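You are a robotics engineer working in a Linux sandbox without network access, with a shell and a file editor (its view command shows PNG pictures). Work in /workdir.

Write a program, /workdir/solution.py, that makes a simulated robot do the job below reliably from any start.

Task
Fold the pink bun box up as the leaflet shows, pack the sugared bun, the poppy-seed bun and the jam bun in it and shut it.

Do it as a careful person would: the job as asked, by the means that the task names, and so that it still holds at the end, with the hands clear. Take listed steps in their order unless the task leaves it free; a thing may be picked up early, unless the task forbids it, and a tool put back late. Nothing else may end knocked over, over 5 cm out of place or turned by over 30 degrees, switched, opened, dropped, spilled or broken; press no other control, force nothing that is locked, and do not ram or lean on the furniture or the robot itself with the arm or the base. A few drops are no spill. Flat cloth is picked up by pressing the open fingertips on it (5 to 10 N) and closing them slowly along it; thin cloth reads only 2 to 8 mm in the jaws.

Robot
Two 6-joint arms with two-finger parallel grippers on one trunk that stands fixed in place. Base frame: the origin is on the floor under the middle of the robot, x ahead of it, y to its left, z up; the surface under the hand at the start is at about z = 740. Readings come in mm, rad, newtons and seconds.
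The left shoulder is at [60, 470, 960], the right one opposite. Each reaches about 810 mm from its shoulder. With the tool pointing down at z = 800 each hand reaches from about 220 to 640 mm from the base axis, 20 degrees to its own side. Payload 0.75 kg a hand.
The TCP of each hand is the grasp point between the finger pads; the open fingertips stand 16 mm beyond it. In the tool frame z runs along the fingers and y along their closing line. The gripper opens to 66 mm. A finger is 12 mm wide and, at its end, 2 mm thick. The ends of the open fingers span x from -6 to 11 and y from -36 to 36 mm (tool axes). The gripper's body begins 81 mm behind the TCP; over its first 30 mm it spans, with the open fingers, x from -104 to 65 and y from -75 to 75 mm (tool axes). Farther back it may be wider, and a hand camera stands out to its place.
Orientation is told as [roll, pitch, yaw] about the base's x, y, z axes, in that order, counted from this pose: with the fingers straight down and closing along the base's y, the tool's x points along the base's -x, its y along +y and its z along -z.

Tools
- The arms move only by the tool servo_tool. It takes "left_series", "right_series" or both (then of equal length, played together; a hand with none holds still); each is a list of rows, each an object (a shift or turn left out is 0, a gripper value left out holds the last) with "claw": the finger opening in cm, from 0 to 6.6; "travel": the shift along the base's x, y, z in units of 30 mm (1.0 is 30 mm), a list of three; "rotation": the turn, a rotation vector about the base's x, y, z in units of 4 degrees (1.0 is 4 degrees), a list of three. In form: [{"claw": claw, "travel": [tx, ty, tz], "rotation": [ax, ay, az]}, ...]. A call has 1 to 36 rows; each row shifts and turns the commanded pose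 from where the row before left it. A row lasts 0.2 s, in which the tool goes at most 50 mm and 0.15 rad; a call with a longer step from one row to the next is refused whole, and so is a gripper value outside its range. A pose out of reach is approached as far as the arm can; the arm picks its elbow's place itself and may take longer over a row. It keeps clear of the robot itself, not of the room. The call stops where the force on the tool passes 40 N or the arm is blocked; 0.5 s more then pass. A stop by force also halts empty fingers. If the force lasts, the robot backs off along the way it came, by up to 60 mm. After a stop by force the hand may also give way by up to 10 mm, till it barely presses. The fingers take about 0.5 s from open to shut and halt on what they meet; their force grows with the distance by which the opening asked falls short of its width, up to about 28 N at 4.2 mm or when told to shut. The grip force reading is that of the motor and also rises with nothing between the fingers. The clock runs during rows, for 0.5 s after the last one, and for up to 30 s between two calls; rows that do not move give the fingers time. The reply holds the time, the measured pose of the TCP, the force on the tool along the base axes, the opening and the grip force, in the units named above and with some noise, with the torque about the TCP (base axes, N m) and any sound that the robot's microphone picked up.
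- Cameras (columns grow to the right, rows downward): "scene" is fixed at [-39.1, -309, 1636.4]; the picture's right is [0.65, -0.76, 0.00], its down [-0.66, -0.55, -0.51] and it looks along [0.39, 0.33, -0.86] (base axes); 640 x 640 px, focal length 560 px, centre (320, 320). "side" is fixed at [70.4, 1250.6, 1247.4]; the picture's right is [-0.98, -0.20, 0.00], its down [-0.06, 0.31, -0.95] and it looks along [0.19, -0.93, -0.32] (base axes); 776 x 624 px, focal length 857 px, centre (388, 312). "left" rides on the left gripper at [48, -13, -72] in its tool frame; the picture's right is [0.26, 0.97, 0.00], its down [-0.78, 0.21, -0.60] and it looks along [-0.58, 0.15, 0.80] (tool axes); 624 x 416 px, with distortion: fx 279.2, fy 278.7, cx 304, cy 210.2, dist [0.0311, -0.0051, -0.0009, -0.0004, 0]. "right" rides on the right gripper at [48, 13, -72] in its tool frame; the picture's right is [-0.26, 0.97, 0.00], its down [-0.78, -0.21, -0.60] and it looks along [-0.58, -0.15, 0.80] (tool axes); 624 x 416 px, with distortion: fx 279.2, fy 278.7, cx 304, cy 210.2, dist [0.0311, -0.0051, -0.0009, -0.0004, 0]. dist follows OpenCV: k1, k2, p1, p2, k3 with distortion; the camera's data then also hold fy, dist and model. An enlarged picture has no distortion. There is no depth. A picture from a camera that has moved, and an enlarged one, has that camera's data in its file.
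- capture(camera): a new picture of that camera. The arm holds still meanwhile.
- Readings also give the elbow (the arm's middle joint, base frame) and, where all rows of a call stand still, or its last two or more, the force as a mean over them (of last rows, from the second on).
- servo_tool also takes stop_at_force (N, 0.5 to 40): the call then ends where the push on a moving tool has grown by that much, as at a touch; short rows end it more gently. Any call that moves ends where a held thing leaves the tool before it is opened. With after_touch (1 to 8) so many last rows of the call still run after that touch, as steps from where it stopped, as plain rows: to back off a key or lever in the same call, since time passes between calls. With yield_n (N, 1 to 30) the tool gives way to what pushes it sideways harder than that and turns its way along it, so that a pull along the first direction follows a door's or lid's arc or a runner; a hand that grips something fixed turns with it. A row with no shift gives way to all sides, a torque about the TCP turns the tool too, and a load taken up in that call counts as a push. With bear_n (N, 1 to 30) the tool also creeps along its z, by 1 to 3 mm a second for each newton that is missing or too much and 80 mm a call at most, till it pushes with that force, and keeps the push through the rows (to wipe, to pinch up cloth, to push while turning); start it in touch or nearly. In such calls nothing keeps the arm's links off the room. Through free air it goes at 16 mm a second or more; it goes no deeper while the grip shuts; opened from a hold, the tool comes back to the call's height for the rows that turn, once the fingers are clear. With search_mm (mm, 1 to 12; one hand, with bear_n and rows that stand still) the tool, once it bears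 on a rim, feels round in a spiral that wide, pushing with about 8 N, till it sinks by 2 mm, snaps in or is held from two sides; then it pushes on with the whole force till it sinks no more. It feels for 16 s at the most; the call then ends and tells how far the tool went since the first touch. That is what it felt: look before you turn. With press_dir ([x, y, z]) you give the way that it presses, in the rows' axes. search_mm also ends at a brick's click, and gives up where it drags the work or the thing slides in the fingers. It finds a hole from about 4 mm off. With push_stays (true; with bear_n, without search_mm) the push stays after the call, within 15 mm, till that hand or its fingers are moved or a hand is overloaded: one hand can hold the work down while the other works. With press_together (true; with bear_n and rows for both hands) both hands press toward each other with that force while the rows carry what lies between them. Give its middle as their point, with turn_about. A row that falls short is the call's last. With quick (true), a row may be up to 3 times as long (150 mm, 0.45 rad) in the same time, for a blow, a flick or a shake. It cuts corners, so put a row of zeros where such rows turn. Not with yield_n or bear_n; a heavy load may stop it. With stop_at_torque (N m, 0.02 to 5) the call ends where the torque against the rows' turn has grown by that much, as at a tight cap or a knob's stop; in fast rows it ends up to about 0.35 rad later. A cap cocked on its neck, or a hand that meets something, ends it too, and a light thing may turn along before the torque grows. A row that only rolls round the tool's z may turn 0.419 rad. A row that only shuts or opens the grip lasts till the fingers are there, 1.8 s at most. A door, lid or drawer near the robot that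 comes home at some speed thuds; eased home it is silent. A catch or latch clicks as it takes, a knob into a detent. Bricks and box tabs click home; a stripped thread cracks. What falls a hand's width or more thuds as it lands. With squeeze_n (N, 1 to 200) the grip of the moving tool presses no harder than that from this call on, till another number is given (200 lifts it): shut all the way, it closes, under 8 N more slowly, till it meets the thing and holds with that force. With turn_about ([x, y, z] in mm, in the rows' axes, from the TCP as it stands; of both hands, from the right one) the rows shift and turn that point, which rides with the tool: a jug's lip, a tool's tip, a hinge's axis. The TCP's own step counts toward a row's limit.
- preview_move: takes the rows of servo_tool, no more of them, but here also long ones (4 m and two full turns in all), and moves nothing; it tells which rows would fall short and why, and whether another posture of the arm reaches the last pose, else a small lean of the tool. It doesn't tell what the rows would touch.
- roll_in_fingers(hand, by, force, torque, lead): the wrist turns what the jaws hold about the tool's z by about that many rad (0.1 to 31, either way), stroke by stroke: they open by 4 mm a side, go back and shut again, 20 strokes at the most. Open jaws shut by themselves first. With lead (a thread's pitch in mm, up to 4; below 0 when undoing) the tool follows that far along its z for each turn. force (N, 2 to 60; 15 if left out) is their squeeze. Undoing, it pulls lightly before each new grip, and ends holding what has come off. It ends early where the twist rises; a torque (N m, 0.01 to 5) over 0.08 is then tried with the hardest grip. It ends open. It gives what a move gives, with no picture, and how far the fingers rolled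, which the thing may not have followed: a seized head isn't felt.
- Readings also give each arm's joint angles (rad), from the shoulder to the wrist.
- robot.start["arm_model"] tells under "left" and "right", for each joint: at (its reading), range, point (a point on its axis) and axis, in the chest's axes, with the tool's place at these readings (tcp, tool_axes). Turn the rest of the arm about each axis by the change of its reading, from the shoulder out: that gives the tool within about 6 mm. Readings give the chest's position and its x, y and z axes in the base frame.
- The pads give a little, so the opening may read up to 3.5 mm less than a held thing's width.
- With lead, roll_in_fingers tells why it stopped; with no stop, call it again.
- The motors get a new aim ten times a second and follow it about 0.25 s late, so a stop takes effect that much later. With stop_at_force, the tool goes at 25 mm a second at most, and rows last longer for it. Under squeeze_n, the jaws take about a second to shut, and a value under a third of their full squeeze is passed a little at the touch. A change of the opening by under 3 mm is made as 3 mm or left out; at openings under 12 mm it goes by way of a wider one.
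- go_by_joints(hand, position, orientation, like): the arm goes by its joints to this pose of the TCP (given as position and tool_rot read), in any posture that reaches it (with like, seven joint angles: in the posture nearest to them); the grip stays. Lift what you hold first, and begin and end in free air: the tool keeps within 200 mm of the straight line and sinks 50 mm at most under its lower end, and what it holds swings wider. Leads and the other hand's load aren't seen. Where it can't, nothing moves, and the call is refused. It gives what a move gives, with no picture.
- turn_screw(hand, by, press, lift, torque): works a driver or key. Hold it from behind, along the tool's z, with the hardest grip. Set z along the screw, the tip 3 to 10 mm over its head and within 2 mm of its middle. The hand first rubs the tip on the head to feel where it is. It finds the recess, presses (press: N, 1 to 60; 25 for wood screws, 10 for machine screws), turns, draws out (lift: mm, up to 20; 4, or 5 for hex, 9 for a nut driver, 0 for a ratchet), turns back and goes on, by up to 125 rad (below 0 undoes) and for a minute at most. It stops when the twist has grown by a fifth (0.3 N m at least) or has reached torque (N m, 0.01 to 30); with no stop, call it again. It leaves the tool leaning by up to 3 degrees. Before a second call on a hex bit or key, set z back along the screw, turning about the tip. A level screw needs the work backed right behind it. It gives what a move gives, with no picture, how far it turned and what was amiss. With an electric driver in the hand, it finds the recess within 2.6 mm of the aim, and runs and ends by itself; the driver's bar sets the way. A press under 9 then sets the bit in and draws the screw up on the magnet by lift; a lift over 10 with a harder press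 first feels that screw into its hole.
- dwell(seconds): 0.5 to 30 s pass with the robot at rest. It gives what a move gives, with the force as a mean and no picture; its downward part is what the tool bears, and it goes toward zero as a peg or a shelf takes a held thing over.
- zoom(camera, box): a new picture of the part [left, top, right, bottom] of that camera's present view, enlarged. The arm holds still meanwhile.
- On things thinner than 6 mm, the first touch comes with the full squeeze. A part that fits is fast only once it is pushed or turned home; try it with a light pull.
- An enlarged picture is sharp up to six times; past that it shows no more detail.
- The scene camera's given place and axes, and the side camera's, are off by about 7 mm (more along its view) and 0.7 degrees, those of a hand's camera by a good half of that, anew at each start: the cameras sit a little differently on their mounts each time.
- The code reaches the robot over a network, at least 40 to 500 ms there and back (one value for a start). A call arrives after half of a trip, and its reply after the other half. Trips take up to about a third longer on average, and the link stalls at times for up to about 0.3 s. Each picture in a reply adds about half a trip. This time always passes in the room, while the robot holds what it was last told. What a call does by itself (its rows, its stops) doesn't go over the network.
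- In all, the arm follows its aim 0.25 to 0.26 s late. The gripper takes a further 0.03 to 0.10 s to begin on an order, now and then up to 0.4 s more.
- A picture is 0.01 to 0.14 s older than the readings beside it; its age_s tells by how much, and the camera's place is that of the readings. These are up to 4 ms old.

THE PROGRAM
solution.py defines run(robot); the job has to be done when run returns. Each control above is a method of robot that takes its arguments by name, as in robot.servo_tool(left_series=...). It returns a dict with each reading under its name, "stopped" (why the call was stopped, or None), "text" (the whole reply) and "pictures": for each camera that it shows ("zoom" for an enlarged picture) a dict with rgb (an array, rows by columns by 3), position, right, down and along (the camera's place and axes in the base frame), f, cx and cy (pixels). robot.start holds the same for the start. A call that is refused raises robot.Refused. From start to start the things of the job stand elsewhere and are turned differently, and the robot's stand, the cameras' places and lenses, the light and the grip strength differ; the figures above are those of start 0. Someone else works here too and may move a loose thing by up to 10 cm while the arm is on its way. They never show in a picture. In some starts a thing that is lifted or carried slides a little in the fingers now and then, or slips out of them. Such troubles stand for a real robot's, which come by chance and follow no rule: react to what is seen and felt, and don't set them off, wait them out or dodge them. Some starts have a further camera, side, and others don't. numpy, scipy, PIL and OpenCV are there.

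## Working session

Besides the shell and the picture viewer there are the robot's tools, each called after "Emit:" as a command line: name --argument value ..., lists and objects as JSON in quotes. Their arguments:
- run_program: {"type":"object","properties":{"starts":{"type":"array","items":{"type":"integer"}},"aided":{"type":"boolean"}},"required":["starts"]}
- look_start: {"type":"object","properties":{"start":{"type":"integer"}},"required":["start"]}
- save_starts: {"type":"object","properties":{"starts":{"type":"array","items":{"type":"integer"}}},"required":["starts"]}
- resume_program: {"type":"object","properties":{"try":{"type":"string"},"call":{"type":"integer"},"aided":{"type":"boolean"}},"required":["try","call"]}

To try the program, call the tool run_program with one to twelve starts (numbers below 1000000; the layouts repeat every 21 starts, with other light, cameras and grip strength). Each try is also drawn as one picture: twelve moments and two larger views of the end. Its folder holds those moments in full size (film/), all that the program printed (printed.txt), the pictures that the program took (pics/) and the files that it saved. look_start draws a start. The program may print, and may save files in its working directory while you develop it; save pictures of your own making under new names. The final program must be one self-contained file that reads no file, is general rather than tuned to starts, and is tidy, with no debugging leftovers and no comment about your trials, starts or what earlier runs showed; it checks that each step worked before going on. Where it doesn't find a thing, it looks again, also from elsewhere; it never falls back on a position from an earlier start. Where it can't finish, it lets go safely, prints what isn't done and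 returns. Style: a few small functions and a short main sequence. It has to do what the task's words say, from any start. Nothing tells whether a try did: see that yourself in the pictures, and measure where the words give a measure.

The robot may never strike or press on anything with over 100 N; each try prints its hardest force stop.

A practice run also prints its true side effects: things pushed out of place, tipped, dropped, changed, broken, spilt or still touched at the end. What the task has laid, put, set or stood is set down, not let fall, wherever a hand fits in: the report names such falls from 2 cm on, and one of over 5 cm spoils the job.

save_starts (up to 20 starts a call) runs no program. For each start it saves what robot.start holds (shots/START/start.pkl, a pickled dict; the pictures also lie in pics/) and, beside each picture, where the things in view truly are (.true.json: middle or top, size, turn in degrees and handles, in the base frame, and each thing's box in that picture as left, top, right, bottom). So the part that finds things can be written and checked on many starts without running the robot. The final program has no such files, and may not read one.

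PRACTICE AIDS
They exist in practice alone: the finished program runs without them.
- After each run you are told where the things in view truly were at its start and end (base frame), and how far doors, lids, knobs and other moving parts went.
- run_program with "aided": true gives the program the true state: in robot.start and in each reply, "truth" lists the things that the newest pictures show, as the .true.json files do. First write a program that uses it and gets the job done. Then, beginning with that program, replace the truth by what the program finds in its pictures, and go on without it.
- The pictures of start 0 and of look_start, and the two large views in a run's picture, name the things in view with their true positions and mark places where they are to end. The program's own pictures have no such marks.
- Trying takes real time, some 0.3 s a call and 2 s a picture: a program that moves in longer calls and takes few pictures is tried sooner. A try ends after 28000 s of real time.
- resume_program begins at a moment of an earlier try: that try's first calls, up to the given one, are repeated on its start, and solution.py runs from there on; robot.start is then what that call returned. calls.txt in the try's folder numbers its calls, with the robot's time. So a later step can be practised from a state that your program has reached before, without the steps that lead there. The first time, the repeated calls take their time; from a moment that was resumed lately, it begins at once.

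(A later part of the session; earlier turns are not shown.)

View /workdir/pics/a.png

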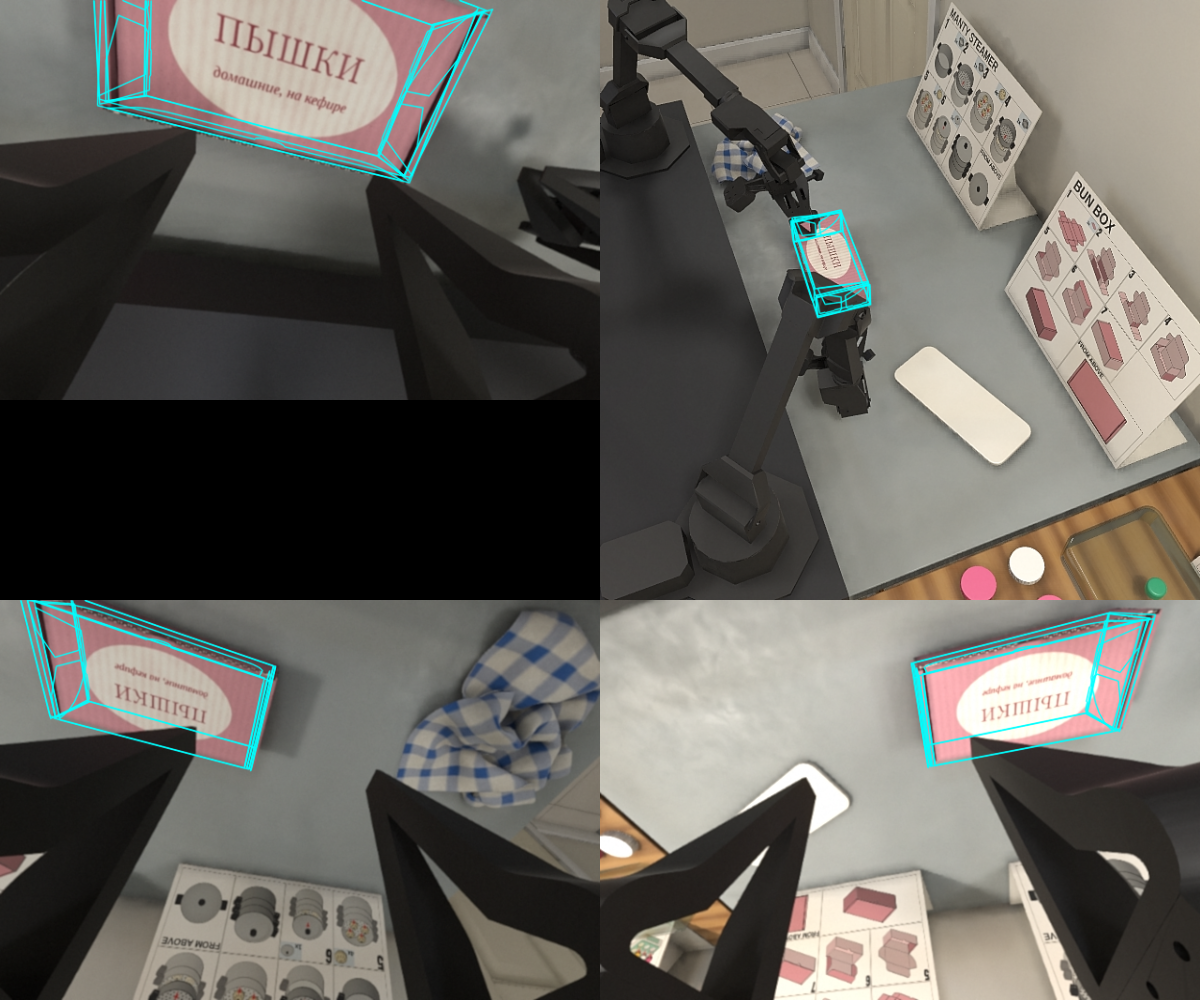

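Emit:
run_program --starts '[171,172,173,174,175,176,177,178,179,180,181,182]' --aided true

```text
start 171: the program ran to its end; ended at 2176 s after 1169 calls; force stops 0; side effects: none; picture: runs/098_start171/film.png
truly, at the start (base frame, mm): pink bun box middle [382.0, 265.0, 741.0], turned -87.0 degrees; sugared bun middle [379.0, -98.0, 762.0], turned 72.0 degrees; pink bun box inside top [386.0, 265.0, 742.0], turned -87.0 degrees; poppy-seed bun middle [460.0, -124.0, 762.0], turned 142.0 degrees; jam bun middle [541.0, -149.0, 762.0], turned -148.0 degrees; bun platter middle [460.0, -124.0, 745.0], turned -108.0 degrees; pink bun box right inner wall middle [391.0, 62.0, 741.0], turned to 0.0 degrees (shut 90.0, open 0.0); pink bun box front wall middle [298.0, 261.0, 741.0], turned to 0.0 degrees (shut 90.0, open 0.0); pink bun box right front ear middle [305.0, 134.0, 741.0], turned to -0.0 degrees (shut 90.0, open 0.0); pink bun box right wall top middle [390.0, 95.0, 741.0], turned to 0.0 degrees (shut 90.0, open 0.0); pink bun box right outer wall middle [388.0, 128.0, 741.0], turned to -0.0 degrees (shut 90.0, open 0.0); pink bun box back wall middle [466.0, 269.0, 741.0], turned to -0.0 degrees (shut 90.0, open 0.0); pink bun box right back ear middle [471.0, 142.0, 741.0], turned to 0.0 degrees (shut 90.0, open 0.0); pink bun box left front ear middle [293.0, 388.0, 741.0], turned to -0.0 degrees (shut 90.0, open 0.0); pink bun box left outer wall middle [375.0, 402.0, 741.0], turned to -0.0 degrees (shut 90.0, open 0.0); pink bun box left back ear middle [459.0, 396.0, 741.0], turned to 0.0 degrees (shut 90.0, open 0.0)
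truly, at the end (base frame, mm): pink bun box middle [347.0, 67.0, 741.0], turned -95.0 degrees; sugared bun middle [373.0, 128.0, 754.0], turned 63.0 degrees; pink bun box inside top [351.0, 67.0, 742.0], turned -95.0 degrees; poppy-seed bun middle [361.0, 10.0, 754.0], turned 133.0 degrees; jam bun middle [351.0, 69.0, 754.0], turned -158.0 degrees
truly, parts that move: pink bun box right inner wall turns from 90 (shut) to 0 (open) degrees: 0 at the start, -0.3 to 155.8 on the way, 91.1 at the end; pink bun box front wall turns from 90 (shut) to 0 (open) degrees: 0 at the start, 0 to 150.4 on the way, 89.3 at the end; pink bun box right front ear turns from 90 (shut) to 0 (open) degrees: -0 at the start, -27.7 to 171.2 on the way, 89.5 at the end; pink bun box right wall top turns from 90 (shut) to 0 (open) degrees: 0 at the start, 0 to 90.5 on the way, 88.2 at the end; pink bun box right outer wall turns from 90 (shut) to 0 (open) degrees: -0 at the start, -0.1 to 90.4 on the way, 89.6 at the end; pink bun box back wall turns from 90 (shut) to 0 (open) degrees: -0 at the start, -0.1 to 91.2 on the way, 91 at the end; pink bun box right back ear turns from 90 (shut) to 0 (open) degrees: 0 at the start, 0 to 167.2 on the way, 89.5 at the end; pink bun box left front ear turns from 90 (shut) to 0 (open) degrees: -0 at the start, -27.7 to 172 on the way, 89.5 at the end

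start 172: the program ran to its end; ended at 1261 s after 722 calls; force stops 0; side effects: none; picture: runs/098_start172/film.png
truly, at the start (base frame, mm): pink bun box middle [337.0, 69.0, 741.0], turned -129.0 degrees; sugared bun middle [573.0, -305.0, 762.0], turned -120.0 degrees; pink bun box inside top [340.0, 67.0, 742.0], turned -129.0 degrees; poppy-seed bun middle [499.0, -263.0, 762.0], turned -50.0 degrees; jam bun middle [426.0, -220.0, 762.0], turned 20.0 degrees; bun platter middle [499.0, -263.0, 745.0], turned 60.0 degrees; pink bun box front wall middle [271.0, 122.0, 741.0], turned to -0.0 degrees (shut 90.0, open 0.0); pink bun box right front ear middle [193.0, 22.0, 741.0], turned to -0.0 degrees (shut 90.0, open 0.0); pink bun box right outer wall middle [251.0, -38.0, 741.0], turned to -0.0 degrees (shut 90.0, open 0.0); pink bun box back wall middle [403.0, 17.0, 741.0], turned to -0.0 degrees (shut 90.0, open 0.0); pink bun box right lid wing middle [393.0, -130.0, 741.0], turned to -0.0 degrees (shut 90.0, open 0.0); pink bun box right wall top middle [230.0, -64.0, 741.0], turned to 0.0 degrees (shut 90.0, open 0.0); pink bun box right back ear middle [322.0, -81.0, 741.0], turned to -0.0 degrees (shut 90.0, open 0.0); pink bun box right inner wall middle [210.0, -89.0, 741.0], turned to 0.0 degrees (shut 90.0, open 0.0); pink bun box left front ear middle [351.0, 220.0, 741.0], turned to -0.0 degrees (shut 90.0, open 0.0); bun box leaflet middle [746.0, -202.0, 883.0], turned -92.0 degrees
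truly, at the end (base frame, mm): pink bun box middle [355.0, 189.0, 741.0], turned -82.0 degrees; sugared bun middle [573.0, -305.0, 762.0], turned -120.0 degrees; pink bun box inside top [359.0, 190.0, 742.0], turned -82.0 degrees; poppy-seed bun middle [499.0, -263.0, 762.0], turned -50.0 degrees; jam bun middle [426.0, -220.0, 762.0], turned 20.0 degrees; checked towel middle [319.0, 521.0, 760.0], its own corners [[289.0, 591.0, 741.0], [413.0, 541.0, 741.0], [435.0, 442.0, 741.0], [216.0, 502.0, 742.0]], 23% lying open
truly, parts that move: pink bun box front wall turns from 90 (shut) to 0 (open) degrees: -0 at the start, -0 to 149.7 on the way, 88.4 at the end; pink bun box right front ear turns from 90 (shut) to 0 (open) degrees: -0 at the start, -27.7 to 169.8 on the way, 89.1 at the end; pink bun box right outer wall turns from 90 (shut) to 0 (open) degrees: -0 at the start, -0.2 to 90.4 on the way, 85.8 at the end; pink bun box back wall turns from 90 (shut) to 0 (open) degrees: -0 at the start, -0.2 to 88.5 on the way, 59 at the end; pink bun box right lid wing turns from 90 (shut) to 0 (open) degrees: -0 at the start, -0 to 0.3 on the way, 0.2 at the end; pink bun box right wall top turns from 90 (shut) to 0 (open) degrees: 0 at the start, -0.6 to 76.4 on the way, 35.4 at the end; pink bun box right back ear turns from 90 (shut) to 0 (open) degrees: -0 at the start, -0 to 170.8 on the way, 87.1 at the end; pink bun box right inner wall turns from 90 (shut) to 0 (open) degrees: 0 at the start, -0.6 to 155.8 on the way, 82.5 at the end

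start 173: the program ran to its end; ended at 2149 s after 1074 calls; force stops 0; side effects: none; picture: runs/098_start173/film.png
truly, at the start (base frame, mm): pink bun box middle [301.0, 163.0, 741.0], turned -117.0 degrees; sugared bun middle [413.0, -176.0, 762.0], turned 8.0 degrees; pink bun box inside top [305.0, 161.0, 742.0], turned -117.0 degrees; poppy-seed bun middle [426.0, -260.0, 762.0], turned 78.0 degrees; jam bun middle [438.0, -344.0, 762.0], turned 148.0 degrees; bun platter middle [426.0, -260.0, 745.0], turned -172.0 degrees; pink bun box back wall middle [377.0, 125.0, 741.0], turned to -0.0 degrees (shut 90.0, open 0.0); bun box leaflet middle [653.0, -151.0, 883.0], turned -104.0 degrees; pink bun box right back ear middle [318.0, 12.0, 741.0], turned to 0.0 degrees (shut 90.0, open 0.0); pink bun box lid middle [451.0, 87.0, 741.0], turned to -0.0 degrees (shut 90.0, open 0.0); pink bun box right outer wall middle [239.0, 41.0, 741.0], turned to -0.0 degrees (shut 90.0, open 0.0); pink bun box front wall middle [226.0, 201.0, 741.0], turned to 0.0 degrees (shut 90.0, open 0.0); pink bun box right lid wing middle [397.0, -21.0, 741.0], turned to 0.0 degrees (shut 90.0, open 0.0); pink bun box left back ear middle [433.0, 239.0, 741.0], turned to 0.0 degrees (shut 90.0, open 0.0); pink bun box right wall top middle [224.0, 11.0, 741.0], turned to 0.0 degrees (shut 90.0, open 0.0); pink bun box left outer wall middle [363.0, 285.0, 741.0], turned to -0.0 degrees (shut 90.0, open 0.0)
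truly, at the end (base frame, mm): pink bun box middle [345.0, 65.0, 741.0], turned -94.0 degrees; sugared bun middle [372.0, 124.0, 754.0], turned -16.0 degrees; pink bun box inside top [349.0, 65.0, 742.0], turned -94.0 degrees; poppy-seed bun middle [361.0, 5.0, 754.0], turned 85.0 degrees; jam bun middle [350.0, 63.0, 754.0], turned 140.0 degrees; checked towel middle [319.0, 572.0, 760.0], its own corners [[289.0, 641.0, 741.0], [413.0, 591.0, 741.0], [435.0, 497.0, 741.0], [216.0, 552.0, 742.0]], 22% lying open
truly, parts that move: pink bun box back wall turns from 90 (shut) to 0 (open) degrees: -0 at the start, -0.1 to 91.2 on the way, 91 at the end; pink bun box right back ear turns from 90 (shut) to 0 (open) degrees: 0 at the start, 0 to 170.6 on the way, 89.5 at the end; pink bun box lid turns from 90 (shut) to 0 (open) degrees: -0 at the start, -4.5 to 91.3 on the way, 91.2 at the end; pink bun box right outer wall turns from 90 (shut) to 0 (open) degrees: -0 at the start, -0.1 to 90.4 on the way, 89.6 at the end; pink bun box front wall turns from 90 (shut) to 0 (open) degrees: 0 at the start, 0 to 150.4 on the way, 89.4 at the end; pink bun box right lid wing turns from 90 (shut) to 0 (open) degrees: 0 at the start, 0 to 172 on the way, 103.2 at the end; pink bun box left back ear turns from 90 (shut) to 0 (open) degrees: 0 at the start, 0 to 167.6 on the way, 89.5 at the end; pink bun box right wall top turns from 90 (shut) to 0 (open) degrees: 0 at the start, -0.2 to 91.6 on the way, 90.2 at the end

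start 174: the program ran to its end; ended at 2013 s after 1131 calls; force stops 0; side effects: none; picture: runs/098_start174/film.png
truly, at the start (base frame, mm): pink bun box middle [376.0, 36.0, 741.0], turned -103.0 degrees; sugared bun middle [561.0, -217.0, 762.0], turned -29.0 degrees; pink bun box inside top [380.0, 35.0, 742.0], turned -103.0 degrees; poppy-seed bun middle [520.0, -292.0, 762.0], turned 41.0 degrees; jam bun middle [479.0, -367.0, 762.0], turned 111.0 degrees; pink bun box front wall middle [294.0, 55.0, 741.0], turned to 0.0 degrees (shut 90.0, open 0.0); pink bun box back wall middle [458.0, 18.0, 741.0], turned to -0.0 degrees (shut 90.0, open 0.0); pink bun box right outer wall middle [346.0, -97.0, 741.0], turned to -0.0 degrees (shut 90.0, open 0.0); pink bun box right front ear middle [267.0, -69.0, 741.0], turned to -0.0 degrees (shut 90.0, open 0.0); pink bun box right back ear middle [429.0, -106.0, 741.0], turned to 0.0 degrees (shut 90.0, open 0.0); pink bun box left outer wall middle [406.0, 170.0, 741.0], turned to -0.0 degrees (shut 90.0, open 0.0); pink bun box right wall top middle [338.0, -130.0, 741.0], turned to 0.0 degrees (shut 90.0, open 0.0); pink bun box left front ear middle [323.0, 178.0, 741.0], turned to -0.0 degrees (shut 90.0, open 0.0); pink bun box left back ear middle [484.0, 142.0, 741.0], turned to 0.0 degrees (shut 90.0, open 0.0); pink bun box left wall top middle [413.0, 202.0, 741.0], turned to 0.0 degrees (shut 90.0, open 0.0); pink bun box right inner wall middle [331.0, -162.0, 741.0], turned to 0.0 degrees (shut 90.0, open 0.0)
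truly, at the end (base frame, mm): pink bun box middle [360.0, 56.0, 741.0], turned -97.0 degrees; sugared bun middle [384.0, 115.0, 754.0], turned -55.0 degrees; pink bun box inside top [364.0, 55.0, 742.0], turned -97.0 degrees; poppy-seed bun middle [367.0, -7.0, 754.0], turned 88.0 degrees; jam bun middle [359.0, 57.0, 754.0], turned 98.0 degrees
truly, parts that move: pink bun box front wall turns from 90 (shut) to 0 (open) degrees: 0 at the start, 0 to 149.3 on the way, 89.4 at the end; pink bun box back wall turns from 90 (shut) to 0 (open) degrees: -0 at the start, -0.1 to 91.2 on the way, 91 at the end; pink bun box right outer wall turns from 90 (shut) to 0 (open) degrees: -0 at the start, -0.2 to 90.4 on the way, 89.6 at the end; pink bun box right front ear turns from 90 (shut) to 0 (open) degrees: -0 at the start, -27.3 to 168.6 on the way, 89.5 at the end; pink bun box right back ear turns from 90 (shut) to 0 (open) degrees: 0 at the start, 0 to 168.7 on the way, 89.5 at the end; pink bun box left outer wall turns from 90 (shut) to 0 (open) degrees: -0 at the start, -0.3 to 90.3 on the way, 89.6 at the end; pink bun box right wall top turns from 90 (shut) to 0 (open) degrees: 0 at the start, 0 to 93.3 on the way, 88.4 at the end; pink bun box left front ear turns from 90 (shut) to 0 (open) degrees: -0 at the start, -27.6 to 172 on the way, 89.5 at the end

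start 175: the program ran to its end; ended at 2163 s after 1219 calls; force stops 0; side effects: none; picture: runs/098_start175/film.png
truly, at the start (base frame, mm): pink bun box middle [310.0, 30.0, 741.0], turned -107.0 degrees; sugared bun middle [400.0, -179.0, 763.0], turned 73.0 degrees; pink bun box inside top [314.0, 28.0, 742.0], turned -107.0 degrees; poppy-seed bun middle [482.0, -204.0, 763.0], turned 143.0 degrees; jam bun middle [563.0, -228.0, 763.0], turned -147.0 degrees; pink bun box front wall middle [229.0, 55.0, 741.0], turned to 0.0 degrees (shut 90.0, open 0.0); pink bun box left front ear middle [269.0, 176.0, 741.0], turned to 0.0 degrees (shut 90.0, open 0.0); pink bun box right inner wall middle [249.0, -164.0, 741.0], turned to -0.0 degrees (shut 90.0, open 0.0); pink bun box left outer wall middle [351.0, 160.0, 741.0], turned to -0.0 degrees (shut 90.0, open 0.0); pink bun box right wall top middle [259.0, -133.0, 741.0], turned to -0.0 degrees (shut 90.0, open 0.0); pink bun box right back ear middle [351.0, -116.0, 741.0], turned to -0.0 degrees (shut 90.0, open 0.0); pink bun box right outer wall middle [269.0, -101.0, 741.0], turned to 0.0 degrees (shut 90.0, open 0.0); pink bun box back wall middle [391.0, 4.0, 741.0], turned to 0.0 degrees (shut 90.0, open 0.0); pink bun box left wall top middle [361.0, 192.0, 741.0], turned to -0.0 degrees (shut 90.0, open 0.0); pink bun box left back ear middle [427.0, 126.0, 741.0], turned to -0.0 degrees (shut 90.0, open 0.0); pink bun box right front ear middle [193.0, -67.0, 741.0], turned to 0.0 degrees (shut 90.0, open 0.0)
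truly, at the end (base frame, mm): pink bun box middle [351.0, 70.0, 741.0], turned -92.0 degrees; sugared bun middle [374.0, 130.0, 754.0], turned 65.0 degrees; pink bun box inside top [355.0, 70.0, 742.0], turned -92.0 degrees; poppy-seed bun middle [370.0, 10.0, 754.0], turned 134.0 degrees; jam bun middle [352.0, 70.0, 754.0], turned -159.0 degrees; checked towel middle [319.0, 572.0, 760.0], its own corners [[289.0, 641.0, 741.0], [413.0, 591.0, 741.0], [435.0, 497.0, 741.0], [216.0, 552.0, 742.0]], 22% lying open
truly, parts that move: pink bun box front wall turns from 90 (shut) to 0 (open) degrees: 0 at the start, 0 to 148.1 on the way, 89.2 at the end; pink bun box left front ear turns from 90 (shut) to 0 (open) degrees: 0 at the start, -24.3 to 172 on the way, 89.5 at the end; pink bun box right inner wall turns from 90 (shut) to 0 (open) degrees: -0 at the start, -0.2 to 155.9 on the way, 90.7 at the end; pink bun box left outer wall turns from 90 (shut) to 0 (open) degrees: -0 at the start, -0.8 to 90.5 on the way, 89.6 at the end; pink bun box right wall top turns from 90 (shut) to 0 (open) degrees: -0 at the start, -0.2 to 90.8 on the way, 88.7 at the end; pink bun box right back ear turns from 90 (shut) to 0 (open) degrees: -0 at the start, -0.2 to 166.1 on the way, 89.5 at the end; pink bun box right outer wall turns from 90 (shut) to 0 (open) degrees: 0 at the start, -0.1 to 90.4 on the way, 89.6 at the end; pink bun box back wall turns from 90 (shut) to 0 (open) degrees: 0 at the start, -0.1 to 91.2 on the way, 91.2 at the end

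start 176: the program ran to its end; ended at 2122 s after 1183 calls; force stops 0; side effects: none; picture: runs/098_start176/film.png
truly, at the start (base frame, mm): pink bun box middle [264.0, 301.0, 741.0], turned -71.0 degrees; sugared bun middle [503.0, -137.0, 762.0], turned -79.0 degrees; pink bun box inside top [268.0, 302.0, 742.0], turned -71.0 degrees; poppy-seed bun middle [419.0, -153.0, 762.0], turned -9.0 degrees; jam bun middle [336.0, -170.0, 762.0], turned 61.0 degrees; pink bun box tuck flap middle [499.0, 383.0, 741.0], turned to -0.0 degrees (shut 90.0, open 0.0); pink bun box lid middle [423.0, 356.0, 741.0], turned to -0.0 degrees (shut 90.0, open 0.0); pink bun box right lid wing middle [464.0, 243.0, 741.0], turned to 0.0 degrees (shut 90.0, open 0.0); pink bun box back wall middle [344.0, 329.0, 741.0], turned to -0.0 degrees (shut 90.0, open 0.0); pink bun box left lid wing middle [384.0, 471.0, 741.0], turned to 0.0 degrees (shut 90.0, open 0.0); pink bun box right back ear middle [385.0, 209.0, 741.0], turned to 0.0 degrees (shut 90.0, open 0.0); pink bun box left back ear middle [300.0, 448.0, 741.0], turned to 0.0 degrees (shut 90.0, open 0.0); pink bun box right outer wall middle [310.0, 172.0, 741.0], turned to -0.0 degrees (shut 90.0, open 0.0); steamer leaflet middle [763.0, 460.0, 883.0], turned -90.0 degrees; pink bun box right wall top middle [321.0, 140.0, 741.0], turned to 0.0 degrees (shut 90.0, open 0.0); bun platter middle [419.0, -153.0, 745.0], turned 101.0 degrees
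truly, at the end (base frame, mm): pink bun box middle [338.0, 69.0, 741.0], turned -94.0 degrees; sugared bun middle [363.0, 129.0, 754.0], turned -82.0 degrees; pink bun box inside top [342.0, 69.0, 742.0], turned -94.0 degrees; poppy-seed bun middle [353.0, 10.0, 754.0], turned -47.0 degrees; jam bun middle [341.0, 70.0, 754.0], turned 51.0 degrees; checked towel middle [319.0, 672.0, 760.0], its own corners [[288.0, 741.0, 741.0], [412.0, 692.0, 741.0], [434.0, 597.0, 741.0], [216.0, 652.0, 742.0]], 22% lying open
truly, parts that move: pink bun box tuck flap turns from 90 (shut) to 0 (open) degrees: -0 at the start, -0 to 117.3 on the way, 88.5 at the end; pink bun box lid turns from 90 (shut) to 0 (open) degrees: -0 at the start, -4.5 to 91.1 on the way, 91.1 at the end; pink bun box right lid wing turns from 90 (shut) to 0 (open) degrees: 0 at the start, 0 to 172 on the way, 103.2 at the end; pink bun box back wall turns from 90 (shut) to 0 (open) degrees: -0 at the start, -0.1 to 91.2 on the way, 91.2 at the end; pink bun box left lid wing turns from 90 (shut) to 0 (open) degrees: 0 at the start, 0 to 165.4 on the way, 94.9 at the end; pink bun box right back ear turns from 90 (shut) to 0 (open) degrees: 0 at the start, 0 to 172 on the way, 89.5 at the end; pink bun box left back ear turns from 90 (shut) to 0 (open) degrees: 0 at the start, 0 to 164.5 on the way, 89.5 at the end; pink bun box right outer wall turns from 90 (shut) to 0 (open) degrees: -0 at the start, -0.1 to 90.4 on the way, 89.6 at the end

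start 177: the program ran to its end; ended at 2420 s after 1266 calls; force stops 0; side effects: none; picture: runs/098_start177/film.png
truly, at the start (base frame, mm): pink bun box middle [327.0, 121.0, 741.0], turned -122.0 degrees; sugared bun middle [575.0, -245.0, 762.0], turned -92.0 degrees; pink bun box inside top [331.0, 119.0, 742.0], turned -122.0 degrees; poppy-seed bun middle [490.0, -243.0, 762.0], turned -22.0 degrees; jam bun middle [405.0, -240.0, 762.0], turned 48.0 degrees; pink bun box back wall middle [399.0, 77.0, 741.0], turned to -0.0 degrees (shut 90.0, open 0.0); pink bun box front wall middle [256.0, 166.0, 741.0], turned to 0.0 degrees (shut 90.0, open 0.0); pink bun box right lid wing middle [406.0, -71.0, 741.0], turned to 0.0 degrees (shut 90.0, open 0.0); bun platter middle [490.0, -243.0, 745.0], turned 88.0 degrees; pink bun box right outer wall middle [254.0, 5.0, 741.0], turned to -0.0 degrees (shut 90.0, open 0.0); pink bun box right back ear middle [330.0, -30.0, 741.0], turned to 0.0 degrees (shut 90.0, open 0.0); pink bun box left outer wall middle [400.0, 238.0, 741.0], turned to -0.0 degrees (shut 90.0, open 0.0); pink bun box left back ear middle [465.0, 185.0, 741.0], turned to 0.0 degrees (shut 90.0, open 0.0); pink bun box lid middle [469.0, 32.0, 741.0], turned to -0.0 degrees (shut 90.0, open 0.0); pink bun box right front ear middle [190.0, 58.0, 741.0], turned to -0.0 degrees (shut 90.0, open 0.0); pink bun box right wall top middle [237.0, -23.0, 741.0], turned to 0.0 degrees (shut 90.0, open 0.0)
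truly, at the end (base frame, mm): pink bun box middle [358.0, 51.0, 741.0], turned -93.0 degrees; sugared bun middle [380.0, 109.0, 754.0], turned -99.0 degrees; pink bun box inside top [362.0, 51.0, 742.0], turned -93.0 degrees; poppy-seed bun middle [373.0, -8.0, 754.0], turned -29.0 degrees; jam bun middle [361.0, 53.0, 754.0], turned 42.0 degrees; checked towel middle [319.0, 521.0, 760.0], its own corners [[289.0, 591.0, 741.0], [413.0, 541.0, 741.0], [438.0, 448.0, 741.0], [216.0, 502.0, 742.0]], 23% lying open
truly, parts that move: pink bun box back wall turns from 90 (shut) to 0 (open) degrees: -0 at the start, -0.2 to 91.2 on the way, 91 at the end; pink bun box front wall turns from 90 (shut) to 0 (open) degrees: 0 at the start, 0 to 147.7 on the way, 89.4 at the end; pink bun box right lid wing turns from 90 (shut) to 0 (open) degrees: 0 at the start, 0 to 172 on the way, 103.2 at the end; pink bun box right outer wall turns from 90 (shut) to 0 (open) degrees: -0 at the start, -0.1 to 90.4 on the way, 89.6 at the end; pink bun box right back ear turns from 90 (shut) to 0 (open) degrees: 0 at the start, 0 to 169.8 on the way, 89.5 at the end; pink bun box left outer wall turns from 90 (shut) to 0 (open) degrees: -0 at the start, -0.8 to 90.4 on the way, 89.6 at the end; pink bun box left back ear turns from 90 (shut) to 0 (open) degrees: 0 at the start, 0 to 168 on the way, 89.5 at the end; pink bun box lid turns from 90 (shut) to 0 (open) degrees: -0 at the start, -5.6 to 91.5 on the way, 91.3 at the end

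start 178: the program ran to its end; ended at 1994 s after 1088 calls; force stops 0; side effects: none; picture: runs/098_start178/film.png
truly, at the start (base frame, mm): pink bun box middle [320.0, 189.0, 741.0], turned -112.0 degrees; sugared bun middle [425.0, -267.0, 762.0], turned -126.0 degrees; pink bun box inside top [324.0, 188.0, 742.0], turned -112.0 degrees; poppy-seed bun middle [357.0, -216.0, 762.0], turned -57.0 degrees; jam bun middle [289.0, -165.0, 762.0], turned 14.0 degrees; bun platter middle [357.0, -216.0, 745.0], turned 54.0 degrees; pink bun box right inner wall middle [244.0, 1.0, 741.0], turned to 0.0 degrees (shut 90.0, open 0.0); pink bun box right back ear middle [349.0, 40.0, 741.0], turned to 0.0 degrees (shut 90.0, open 0.0); pink bun box right wall top middle [256.0, 31.0, 741.0], turned to 0.0 degrees (shut 90.0, open 0.0); pink bun box right lid wing middle [432.0, 14.0, 741.0], turned to 0.0 degrees (shut 90.0, open 0.0); pink bun box right outer wall middle [269.0, 62.0, 741.0], turned to -0.0 degrees (shut 90.0, open 0.0); pink bun box right front ear middle [196.0, 102.0, 741.0], turned to -0.0 degrees (shut 90.0, open 0.0); pink bun box front wall middle [242.0, 221.0, 741.0], turned to 0.0 degrees (shut 90.0, open 0.0); pink bun box back wall middle [399.0, 157.0, 741.0], turned to -0.0 degrees (shut 90.0, open 0.0); pink bun box lid middle [476.0, 126.0, 741.0], turned to -0.0 degrees (shut 90.0, open 0.0); pink bun box left front ear middle [291.0, 338.0, 741.0], turned to -0.0 degrees (shut 90.0, open 0.0)
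truly, at the end (base frame, mm): pink bun box middle [357.0, 52.0, 741.0], turned -102.0 degrees; sugared bun middle [392.0, 105.0, 754.0], turned -140.0 degrees; pink bun box inside top [361.0, 51.0, 742.0], turned -102.0 degrees; poppy-seed bun middle [365.0, -11.0, 754.0], turned -69.0 degrees; jam bun middle [365.0, 50.0, 754.0], turned 64.0 degrees; checked towel middle [319.0, 622.0, 760.0], its own corners [[289.0, 691.0, 741.0], [413.0, 641.0, 741.0], [435.0, 547.0, 741.0], [216.0, 602.0, 742.0]], 22% lying open
truly, parts that move: pink bun box right inner wall turns from 90 (shut) to 0 (open) degrees: 0 at the start, -0.2 to 155.9 on the way, 89.1 at the end; pink bun box right back ear turns from 90 (shut) to 0 (open) degrees: 0 at the start, 0 to 169.2 on the way, 89.5 at the end; pink bun box right wall top turns from 90 (shut) to 0 (open) degrees: 0 at the start, -2.3 to 91.8 on the way, 90.2 at the end; pink bun box right lid wing turns from 90 (shut) to 0 (open) degrees: 0 at the start, 0 to 172 on the way, 103.2 at the end; pink bun box right outer wall turns from 90 (shut) to 0 (open) degrees: -0 at the start, -0.2 to 90.5 on the way, 89.6 at the end; pink bun box right front ear turns from 90 (shut) to 0 (open) degrees: -0 at the start, -24.6 to 169.9 on the way, 89.5 at the end; pink bun box front wall turns from 90 (shut) to 0 (open) degrees: 0 at the start, 0 to 147.2 on the way, 89.2 at the end; pink bun box back wall turns from 90 (shut) to 0 (open) degrees: -0 at the start, -0.2 to 91.2 on the way, 91.2 at the end

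start 179: the program ran to its end; ended at 2203 s after 1216 calls; force stops 0; side effects: none; picture: runs/098_start179/film.png
truly, at the start (base frame, mm): pink bun box middle [328.0, 246.0, 741.0], turned -99.0 degrees; sugared bun middle [493.0, -21.0, 762.0], turned 63.0 degrees; pink bun box inside top [332.0, 246.0, 742.0], turned -99.0 degrees; poppy-seed bun middle [569.0, -60.0, 762.0], turned 133.0 degrees; jam bun middle [645.0, -99.0, 762.0], turned -157.0 degrees; kefir jar lid middle [420.0, -588.0, 747.0], turned 90.0 degrees; kefir maker middle [450.0, -760.0, 767.0], turned -90.0 degrees; kefir jar lid middle [502.0, -588.0, 747.0], turned 90.0 degrees; kefir jar lid middle [420.0, -510.0, 747.0], turned 90.0 degrees; kefir jar lid middle [502.0, -510.0, 747.0], turned 90.0 degrees; kefir jar lid middle [420.0, -432.0, 747.0], turned 90.0 degrees; pink bun box back wall middle [412.0, 234.0, 741.0], turned to -0.0 degrees (shut 90.0, open 0.0); kefir jar lid middle [502.0, -432.0, 747.0], turned 90.0 degrees; pink bun box right back ear middle [391.0, 108.0, 741.0], turned to 0.0 degrees (shut 90.0, open 0.0); cherry kefir jar middle [435.0, -935.0, 775.0], turned -90.0 degrees; pink bun box right outer wall middle [308.0, 111.0, 741.0], turned to -0.0 degrees (shut 90.0, open 0.0)
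truly, at the end (base frame, mm): pink bun box middle [344.0, 66.0, 741.0], turned -96.0 degrees; sugared bun middle [369.0, 120.0, 754.0], turned 53.0 degrees; pink bun box inside top [348.0, 65.0, 742.0], turned -96.0 degrees; poppy-seed bun middle [354.0, 9.0, 754.0], turned 121.0 degrees; jam bun middle [339.0, 70.0, 754.0], turned 174.0 degrees
truly, parts that move: pink bun box back wall turns from 90 (shut) to 0 (open) degrees: -0 at the start, -0.1 to 91.2 on the way, 91.2 at the end; pink bun box right back ear turns from 90 (shut) to 0 (open) degrees: 0 at the start, 0 to 169.1 on the way, 89.5 at the end; pink bun box right outer wall turns from 90 (shut) to 0 (open) degrees: -0 at the start, -0.2 to 90.1 on the way, 89.6 at the end; pink bun box front wall turns from 90 (shut) to 0 (open) degrees: 0 at the start, 0 to 152.3 on the way, 89.2 at the end; pink bun box right front ear turns from 90 (shut) to 0 (open) degrees: -0 at the start, -51.4 to 171 on the way, 89.5 at the end; pink bun box right wall top turns from 90 (shut) to 0 (open) degrees: 0 at the start, -2.4 to 97.3 on the way, 89.1 at the end; pink bun box left front ear turns from 90 (shut) to 0 (open) degrees: -0 at the start, -36.6 to 172 on the way, 89.5 at the end; pink bun box left outer wall turns from 90 (shut) to 0 (open) degrees: -0 at the start, -0.7 to 90.5 on the way, 89.6 at the end

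start 180: the program ran to its end; ended at 422 s after 237 calls; force stops 0; side effects: none; picture: runs/098_start180/film.png
truly, at the start (base frame, mm): pink bun box middle [281.0, 60.0, 741.0], turned -56.0 degrees; sugared bun middle [431.0, -313.0, 762.0], turned 52.0 degrees; pink bun box inside top [284.0, 62.0, 742.0], turned -56.0 degrees; poppy-seed bun middle [498.0, -365.0, 762.0], turned 122.0 degrees; jam bun middle [565.0, -417.0, 762.0], turned -168.0 degrees; pink bun box back wall middle [351.0, 107.0, 741.0], turned to -0.0 degrees (shut 90.0, open 0.0); pink bun box right back ear middle [421.0, 1.0, 741.0], turned to 0.0 degrees (shut 90.0, open 0.0); pink bun box right outer wall middle [358.0, -53.0, 741.0], turned to -0.0 degrees (shut 90.0, open 0.0); pink bun box lid middle [420.0, 154.0, 741.0], turned to -0.0 degrees (shut 90.0, open 0.0); pink bun box right wall top middle [376.0, -81.0, 741.0], turned to 0.0 degrees (shut 90.0, open 0.0); pink bun box right lid wing middle [489.0, 54.0, 741.0], turned to 0.0 degrees (shut 90.0, open 0.0); pink bun box front wall middle [211.0, 13.0, 741.0], turned to 0.0 degrees (shut 90.0, open 0.0); pink bun box right front ear middle [283.0, -91.0, 741.0], turned to -0.0 degrees (shut 90.0, open 0.0); pink bun box right inner wall middle [394.0, -108.0, 741.0], turned to 0.0 degrees (shut 90.0, open 0.0); pink bun box left back ear middle [279.0, 212.0, 741.0], turned to 0.0 degrees (shut 90.0, open 0.0); pink bun box left outer wall middle [204.0, 174.0, 741.0], turned to -0.0 degrees (shut 90.0, open 0.0)
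truly, at the end (base frame, mm): pink bun box middle [281.0, 60.0, 741.0], turned -56.0 degrees; sugared bun middle [431.0, -313.0, 762.0], turned 52.0 degrees; pink bun box inside top [284.0, 62.0, 742.0], turned -56.0 degrees; poppy-seed bun middle [498.0, -365.0, 762.0], turned 122.0 degrees; jam bun middle [565.0, -417.0, 762.0], turned -168.0 degrees
truly, parts that move: pink bun box back wall turns from 90 (shut) to 0 (open) degrees: -0 at the start, -0 to -0 on the way, -0 at the end; pink bun box right back ear turns from 90 (shut) to 0 (open) degrees: 0 at the start, 0 to 0 on the way, 0 at the end; pink bun box right outer wall turns from 90 (shut) to 0 (open) degrees: -0 at the start, -0 to -0 on the way, -0 at the end; pink bun box lid turns from 90 (shut) to 0 (open) degrees: -0 at the start, -0 to -0 on the way, -0 at the end; pink bun box right wall top turns from 90 (shut) to 0 (open) degrees: 0 at the start, 0 to 0 on the way, 0 at the end; pink bun box right lid wing turns from 90 (shut) to 0 (open) degrees: 0 at the start, 0 to 0 on the way, 0 at the end; pink bun box front wall turns from 90 (shut) to 0 (open) degrees: 0 at the start, 0 to 0 on the way, 0 at the end; pink bun box right front ear turns from 90 (shut) to 0 (open) degrees: -0 at the start, -0 to -0 on the way, -0 at the end

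start 181: the program ran to its end; ended at 1945 s after 1045 calls; force stops 0; side effects: none; picture: runs/098_start181/film.png
truly, at the start (base frame, mm): pink bun box middle [340.0, 68.0, 741.0], turned -75.0 degrees; sugared bun middle [525.0, -277.0, 762.0], turned -173.0 degrees; pink bun box inside top [344.0, 69.0, 742.0], turned -75.0 degrees; poppy-seed bun middle [515.0, -193.0, 762.0], turned -103.0 degrees; jam bun middle [504.0, -109.0, 762.0], turned -33.0 degrees; pink bun box right inner wall middle [393.0, -128.0, 741.0], turned to 0.0 degrees (shut 90.0, open 0.0); pink bun box right wall top middle [385.0, -96.0, 741.0], turned to 0.0 degrees (shut 90.0, open 0.0); pink bun box right outer wall middle [376.0, -64.0, 741.0], turned to -0.0 degrees (shut 90.0, open 0.0); bun platter middle [515.0, -193.0, 745.0], turned 7.0 degrees; pink bun box right front ear middle [293.0, -76.0, 741.0], turned to -0.0 degrees (shut 90.0, open 0.0); pink bun box right back ear middle [453.0, -33.0, 741.0], turned to 0.0 degrees (shut 90.0, open 0.0); pink bun box front wall middle [259.0, 46.0, 741.0], turned to 0.0 degrees (shut 90.0, open 0.0); pink bun box left front ear middle [227.0, 169.0, 741.0], turned to -0.0 degrees (shut 90.0, open 0.0); pink bun box left outer wall middle [305.0, 200.0, 741.0], turned to -0.0 degrees (shut 90.0, open 0.0); pink bun box right lid wing middle [535.0, -5.0, 741.0], turned to 0.0 degrees (shut 90.0, open 0.0); pink bun box left wall top middle [296.0, 232.0, 741.0], turned to 0.0 degrees (shut 90.0, open 0.0)
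truly, at the end (base frame, mm): pink bun box middle [357.0, 51.0, 741.0], turned -94.0 degrees; sugared bun middle [379.0, 109.0, 754.0], turned -123.0 degrees; pink bun box inside top [361.0, 50.0, 742.0], turned -94.0 degrees; poppy-seed bun middle [370.0, -9.0, 754.0], turned -111.0 degrees; jam bun middle [361.0, 52.0, 754.0], turned -56.0 degrees
truly, parts that move: pink bun box right inner wall turns from 90 (shut) to 0 (open) degrees: 0 at the start, -0.6 to 155.8 on the way, 87 at the end; pink bun box right wall top turns from 90 (shut) to 0 (open) degrees: 0 at the start, 0 to 94.3 on the way, 92.3 at the end; pink bun box right outer wall turns from 90 (shut) to 0 (open) degrees: -0 at the start, -0.2 to 90.6 on the way, 89.6 at the end; pink bun box right front ear turns from 90 (shut) to 0 (open) degrees: -0 at the start, -25.8 to 171.1 on the way, 89.5 at the end; pink bun box right back ear turns from 90 (shut) to 0 (open) degrees: 0 at the start, 0 to 171.6 on the way, 89.5 at the end; pink bun box front wall turns from 90 (shut) to 0 (open) degrees: 0 at the start, 0 to 148.6 on the way, 89.4 at the end; pink bun box left front ear turns from 90 (shut) to 0 (open) degrees: -0 at the start, -25.8 to 172 on the way, 89.5 at the end; pink bun box left outer wall turns from 90 (shut) to 0 (open) degrees: -0 at the start, -0.2 to 90.5 on the way, 89.6 at the end

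start 182: the program ran to its end; ended at 2303 s after 1300 calls; force stops 0; side effects: none; picture: runs/098_start182/film.png
truly, at the start (base frame, mm): pink bun box middle [319.0, 96.0, 741.0], turned -82.0 degrees; sugared bun middle [524.0, -184.0, 762.0], turned 21.0 degrees; pink bun box inside top [323.0, 96.0, 742.0], turned -82.0 degrees; poppy-seed bun middle [554.0, -263.0, 762.0], turned 91.0 degrees; jam bun middle [584.0, -342.0, 762.0], turned 161.0 degrees; pink bun box back wall middle [402.0, 108.0, 741.0], turned to -0.0 degrees (shut 90.0, open 0.0); pink bun box right inner wall middle [347.0, -105.0, 741.0], turned to 0.0 degrees (shut 90.0, open 0.0); pink bun box front wall middle [235.0, 84.0, 741.0], turned to 0.0 degrees (shut 90.0, open 0.0); pink bun box right wall top middle [342.0, -73.0, 741.0], turned to 0.0 degrees (shut 90.0, open 0.0); pink bun box left outer wall middle [299.0, 232.0, 741.0], turned to -0.0 degrees (shut 90.0, open 0.0); pink bun box left back ear middle [383.0, 233.0, 741.0], turned to 0.0 degrees (shut 90.0, open 0.0); pink bun box lid middle [485.0, 119.0, 741.0], turned to -0.0 degrees (shut 90.0, open 0.0); pink bun box right outer wall middle [338.0, -40.0, 741.0], turned to -0.0 degrees (shut 90.0, open 0.0); pink bun box left front ear middle [219.0, 210.0, 741.0], turned to -0.0 degrees (shut 90.0, open 0.0); pink bun box right back ear middle [418.0, -18.0, 741.0], turned to 0.0 degrees (shut 90.0, open 0.0); pink bun box left wall top middle [295.0, 264.0, 741.0], turned to 0.0 degrees (shut 90.0, open 0.0)
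truly, at the end (base frame, mm): pink bun box middle [354.0, 56.0, 741.0], turned -87.0 degrees; sugared bun middle [370.0, 113.0, 754.0], turned 20.0 degrees; pink bun box inside top [358.0, 57.0, 742.0], turned -87.0 degrees; poppy-seed bun middle [377.0, -5.0, 754.0], turned 88.0 degrees; jam bun middle [357.0, 53.0, 754.0], turned 160.0 degrees
truly, parts that move: pink bun box back wall turns from 90 (shut) to 0 (open) degrees: -0 at the start, -0.1 to 89.7 on the way, 89.4 at the end; pink bun box right inner wall turns from 90 (shut) to 0 (open) degrees: 0 at the start, -0.4 to 155.8 on the way, 88.3 at the end; pink bun box front wall turns from 90 (shut) to 0 (open) degrees: 0 at the start, 0 to 149.1 on the way, 90.1 at the end; pink bun box right wall top turns from 90 (shut) to 0 (open) degrees: 0 at the start, -0.2 to 93.2 on the way, 91 at the end; pink bun box left outer wall turns from 90 (shut) to 0 (open) degrees: -0 at the start, -0.4 to 90.4 on the way, 89.6 at the end; pink bun box left back ear turns from 90 (shut) to 0 (open) degrees: 0 at the start, 0 to 168.5 on the way, 89.5 at the end; pink bun box lid turns from 90 (shut) to 0 (open) degrees: -0 at the start, -4.7 to 0.4 on the way, -1.5 at the end; pink bun box right outer wall turns from 90 (shut) to 0 (open) degrees: -0 at the start, -0.1 to 90.5 on the way, 89.6 at the end
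```

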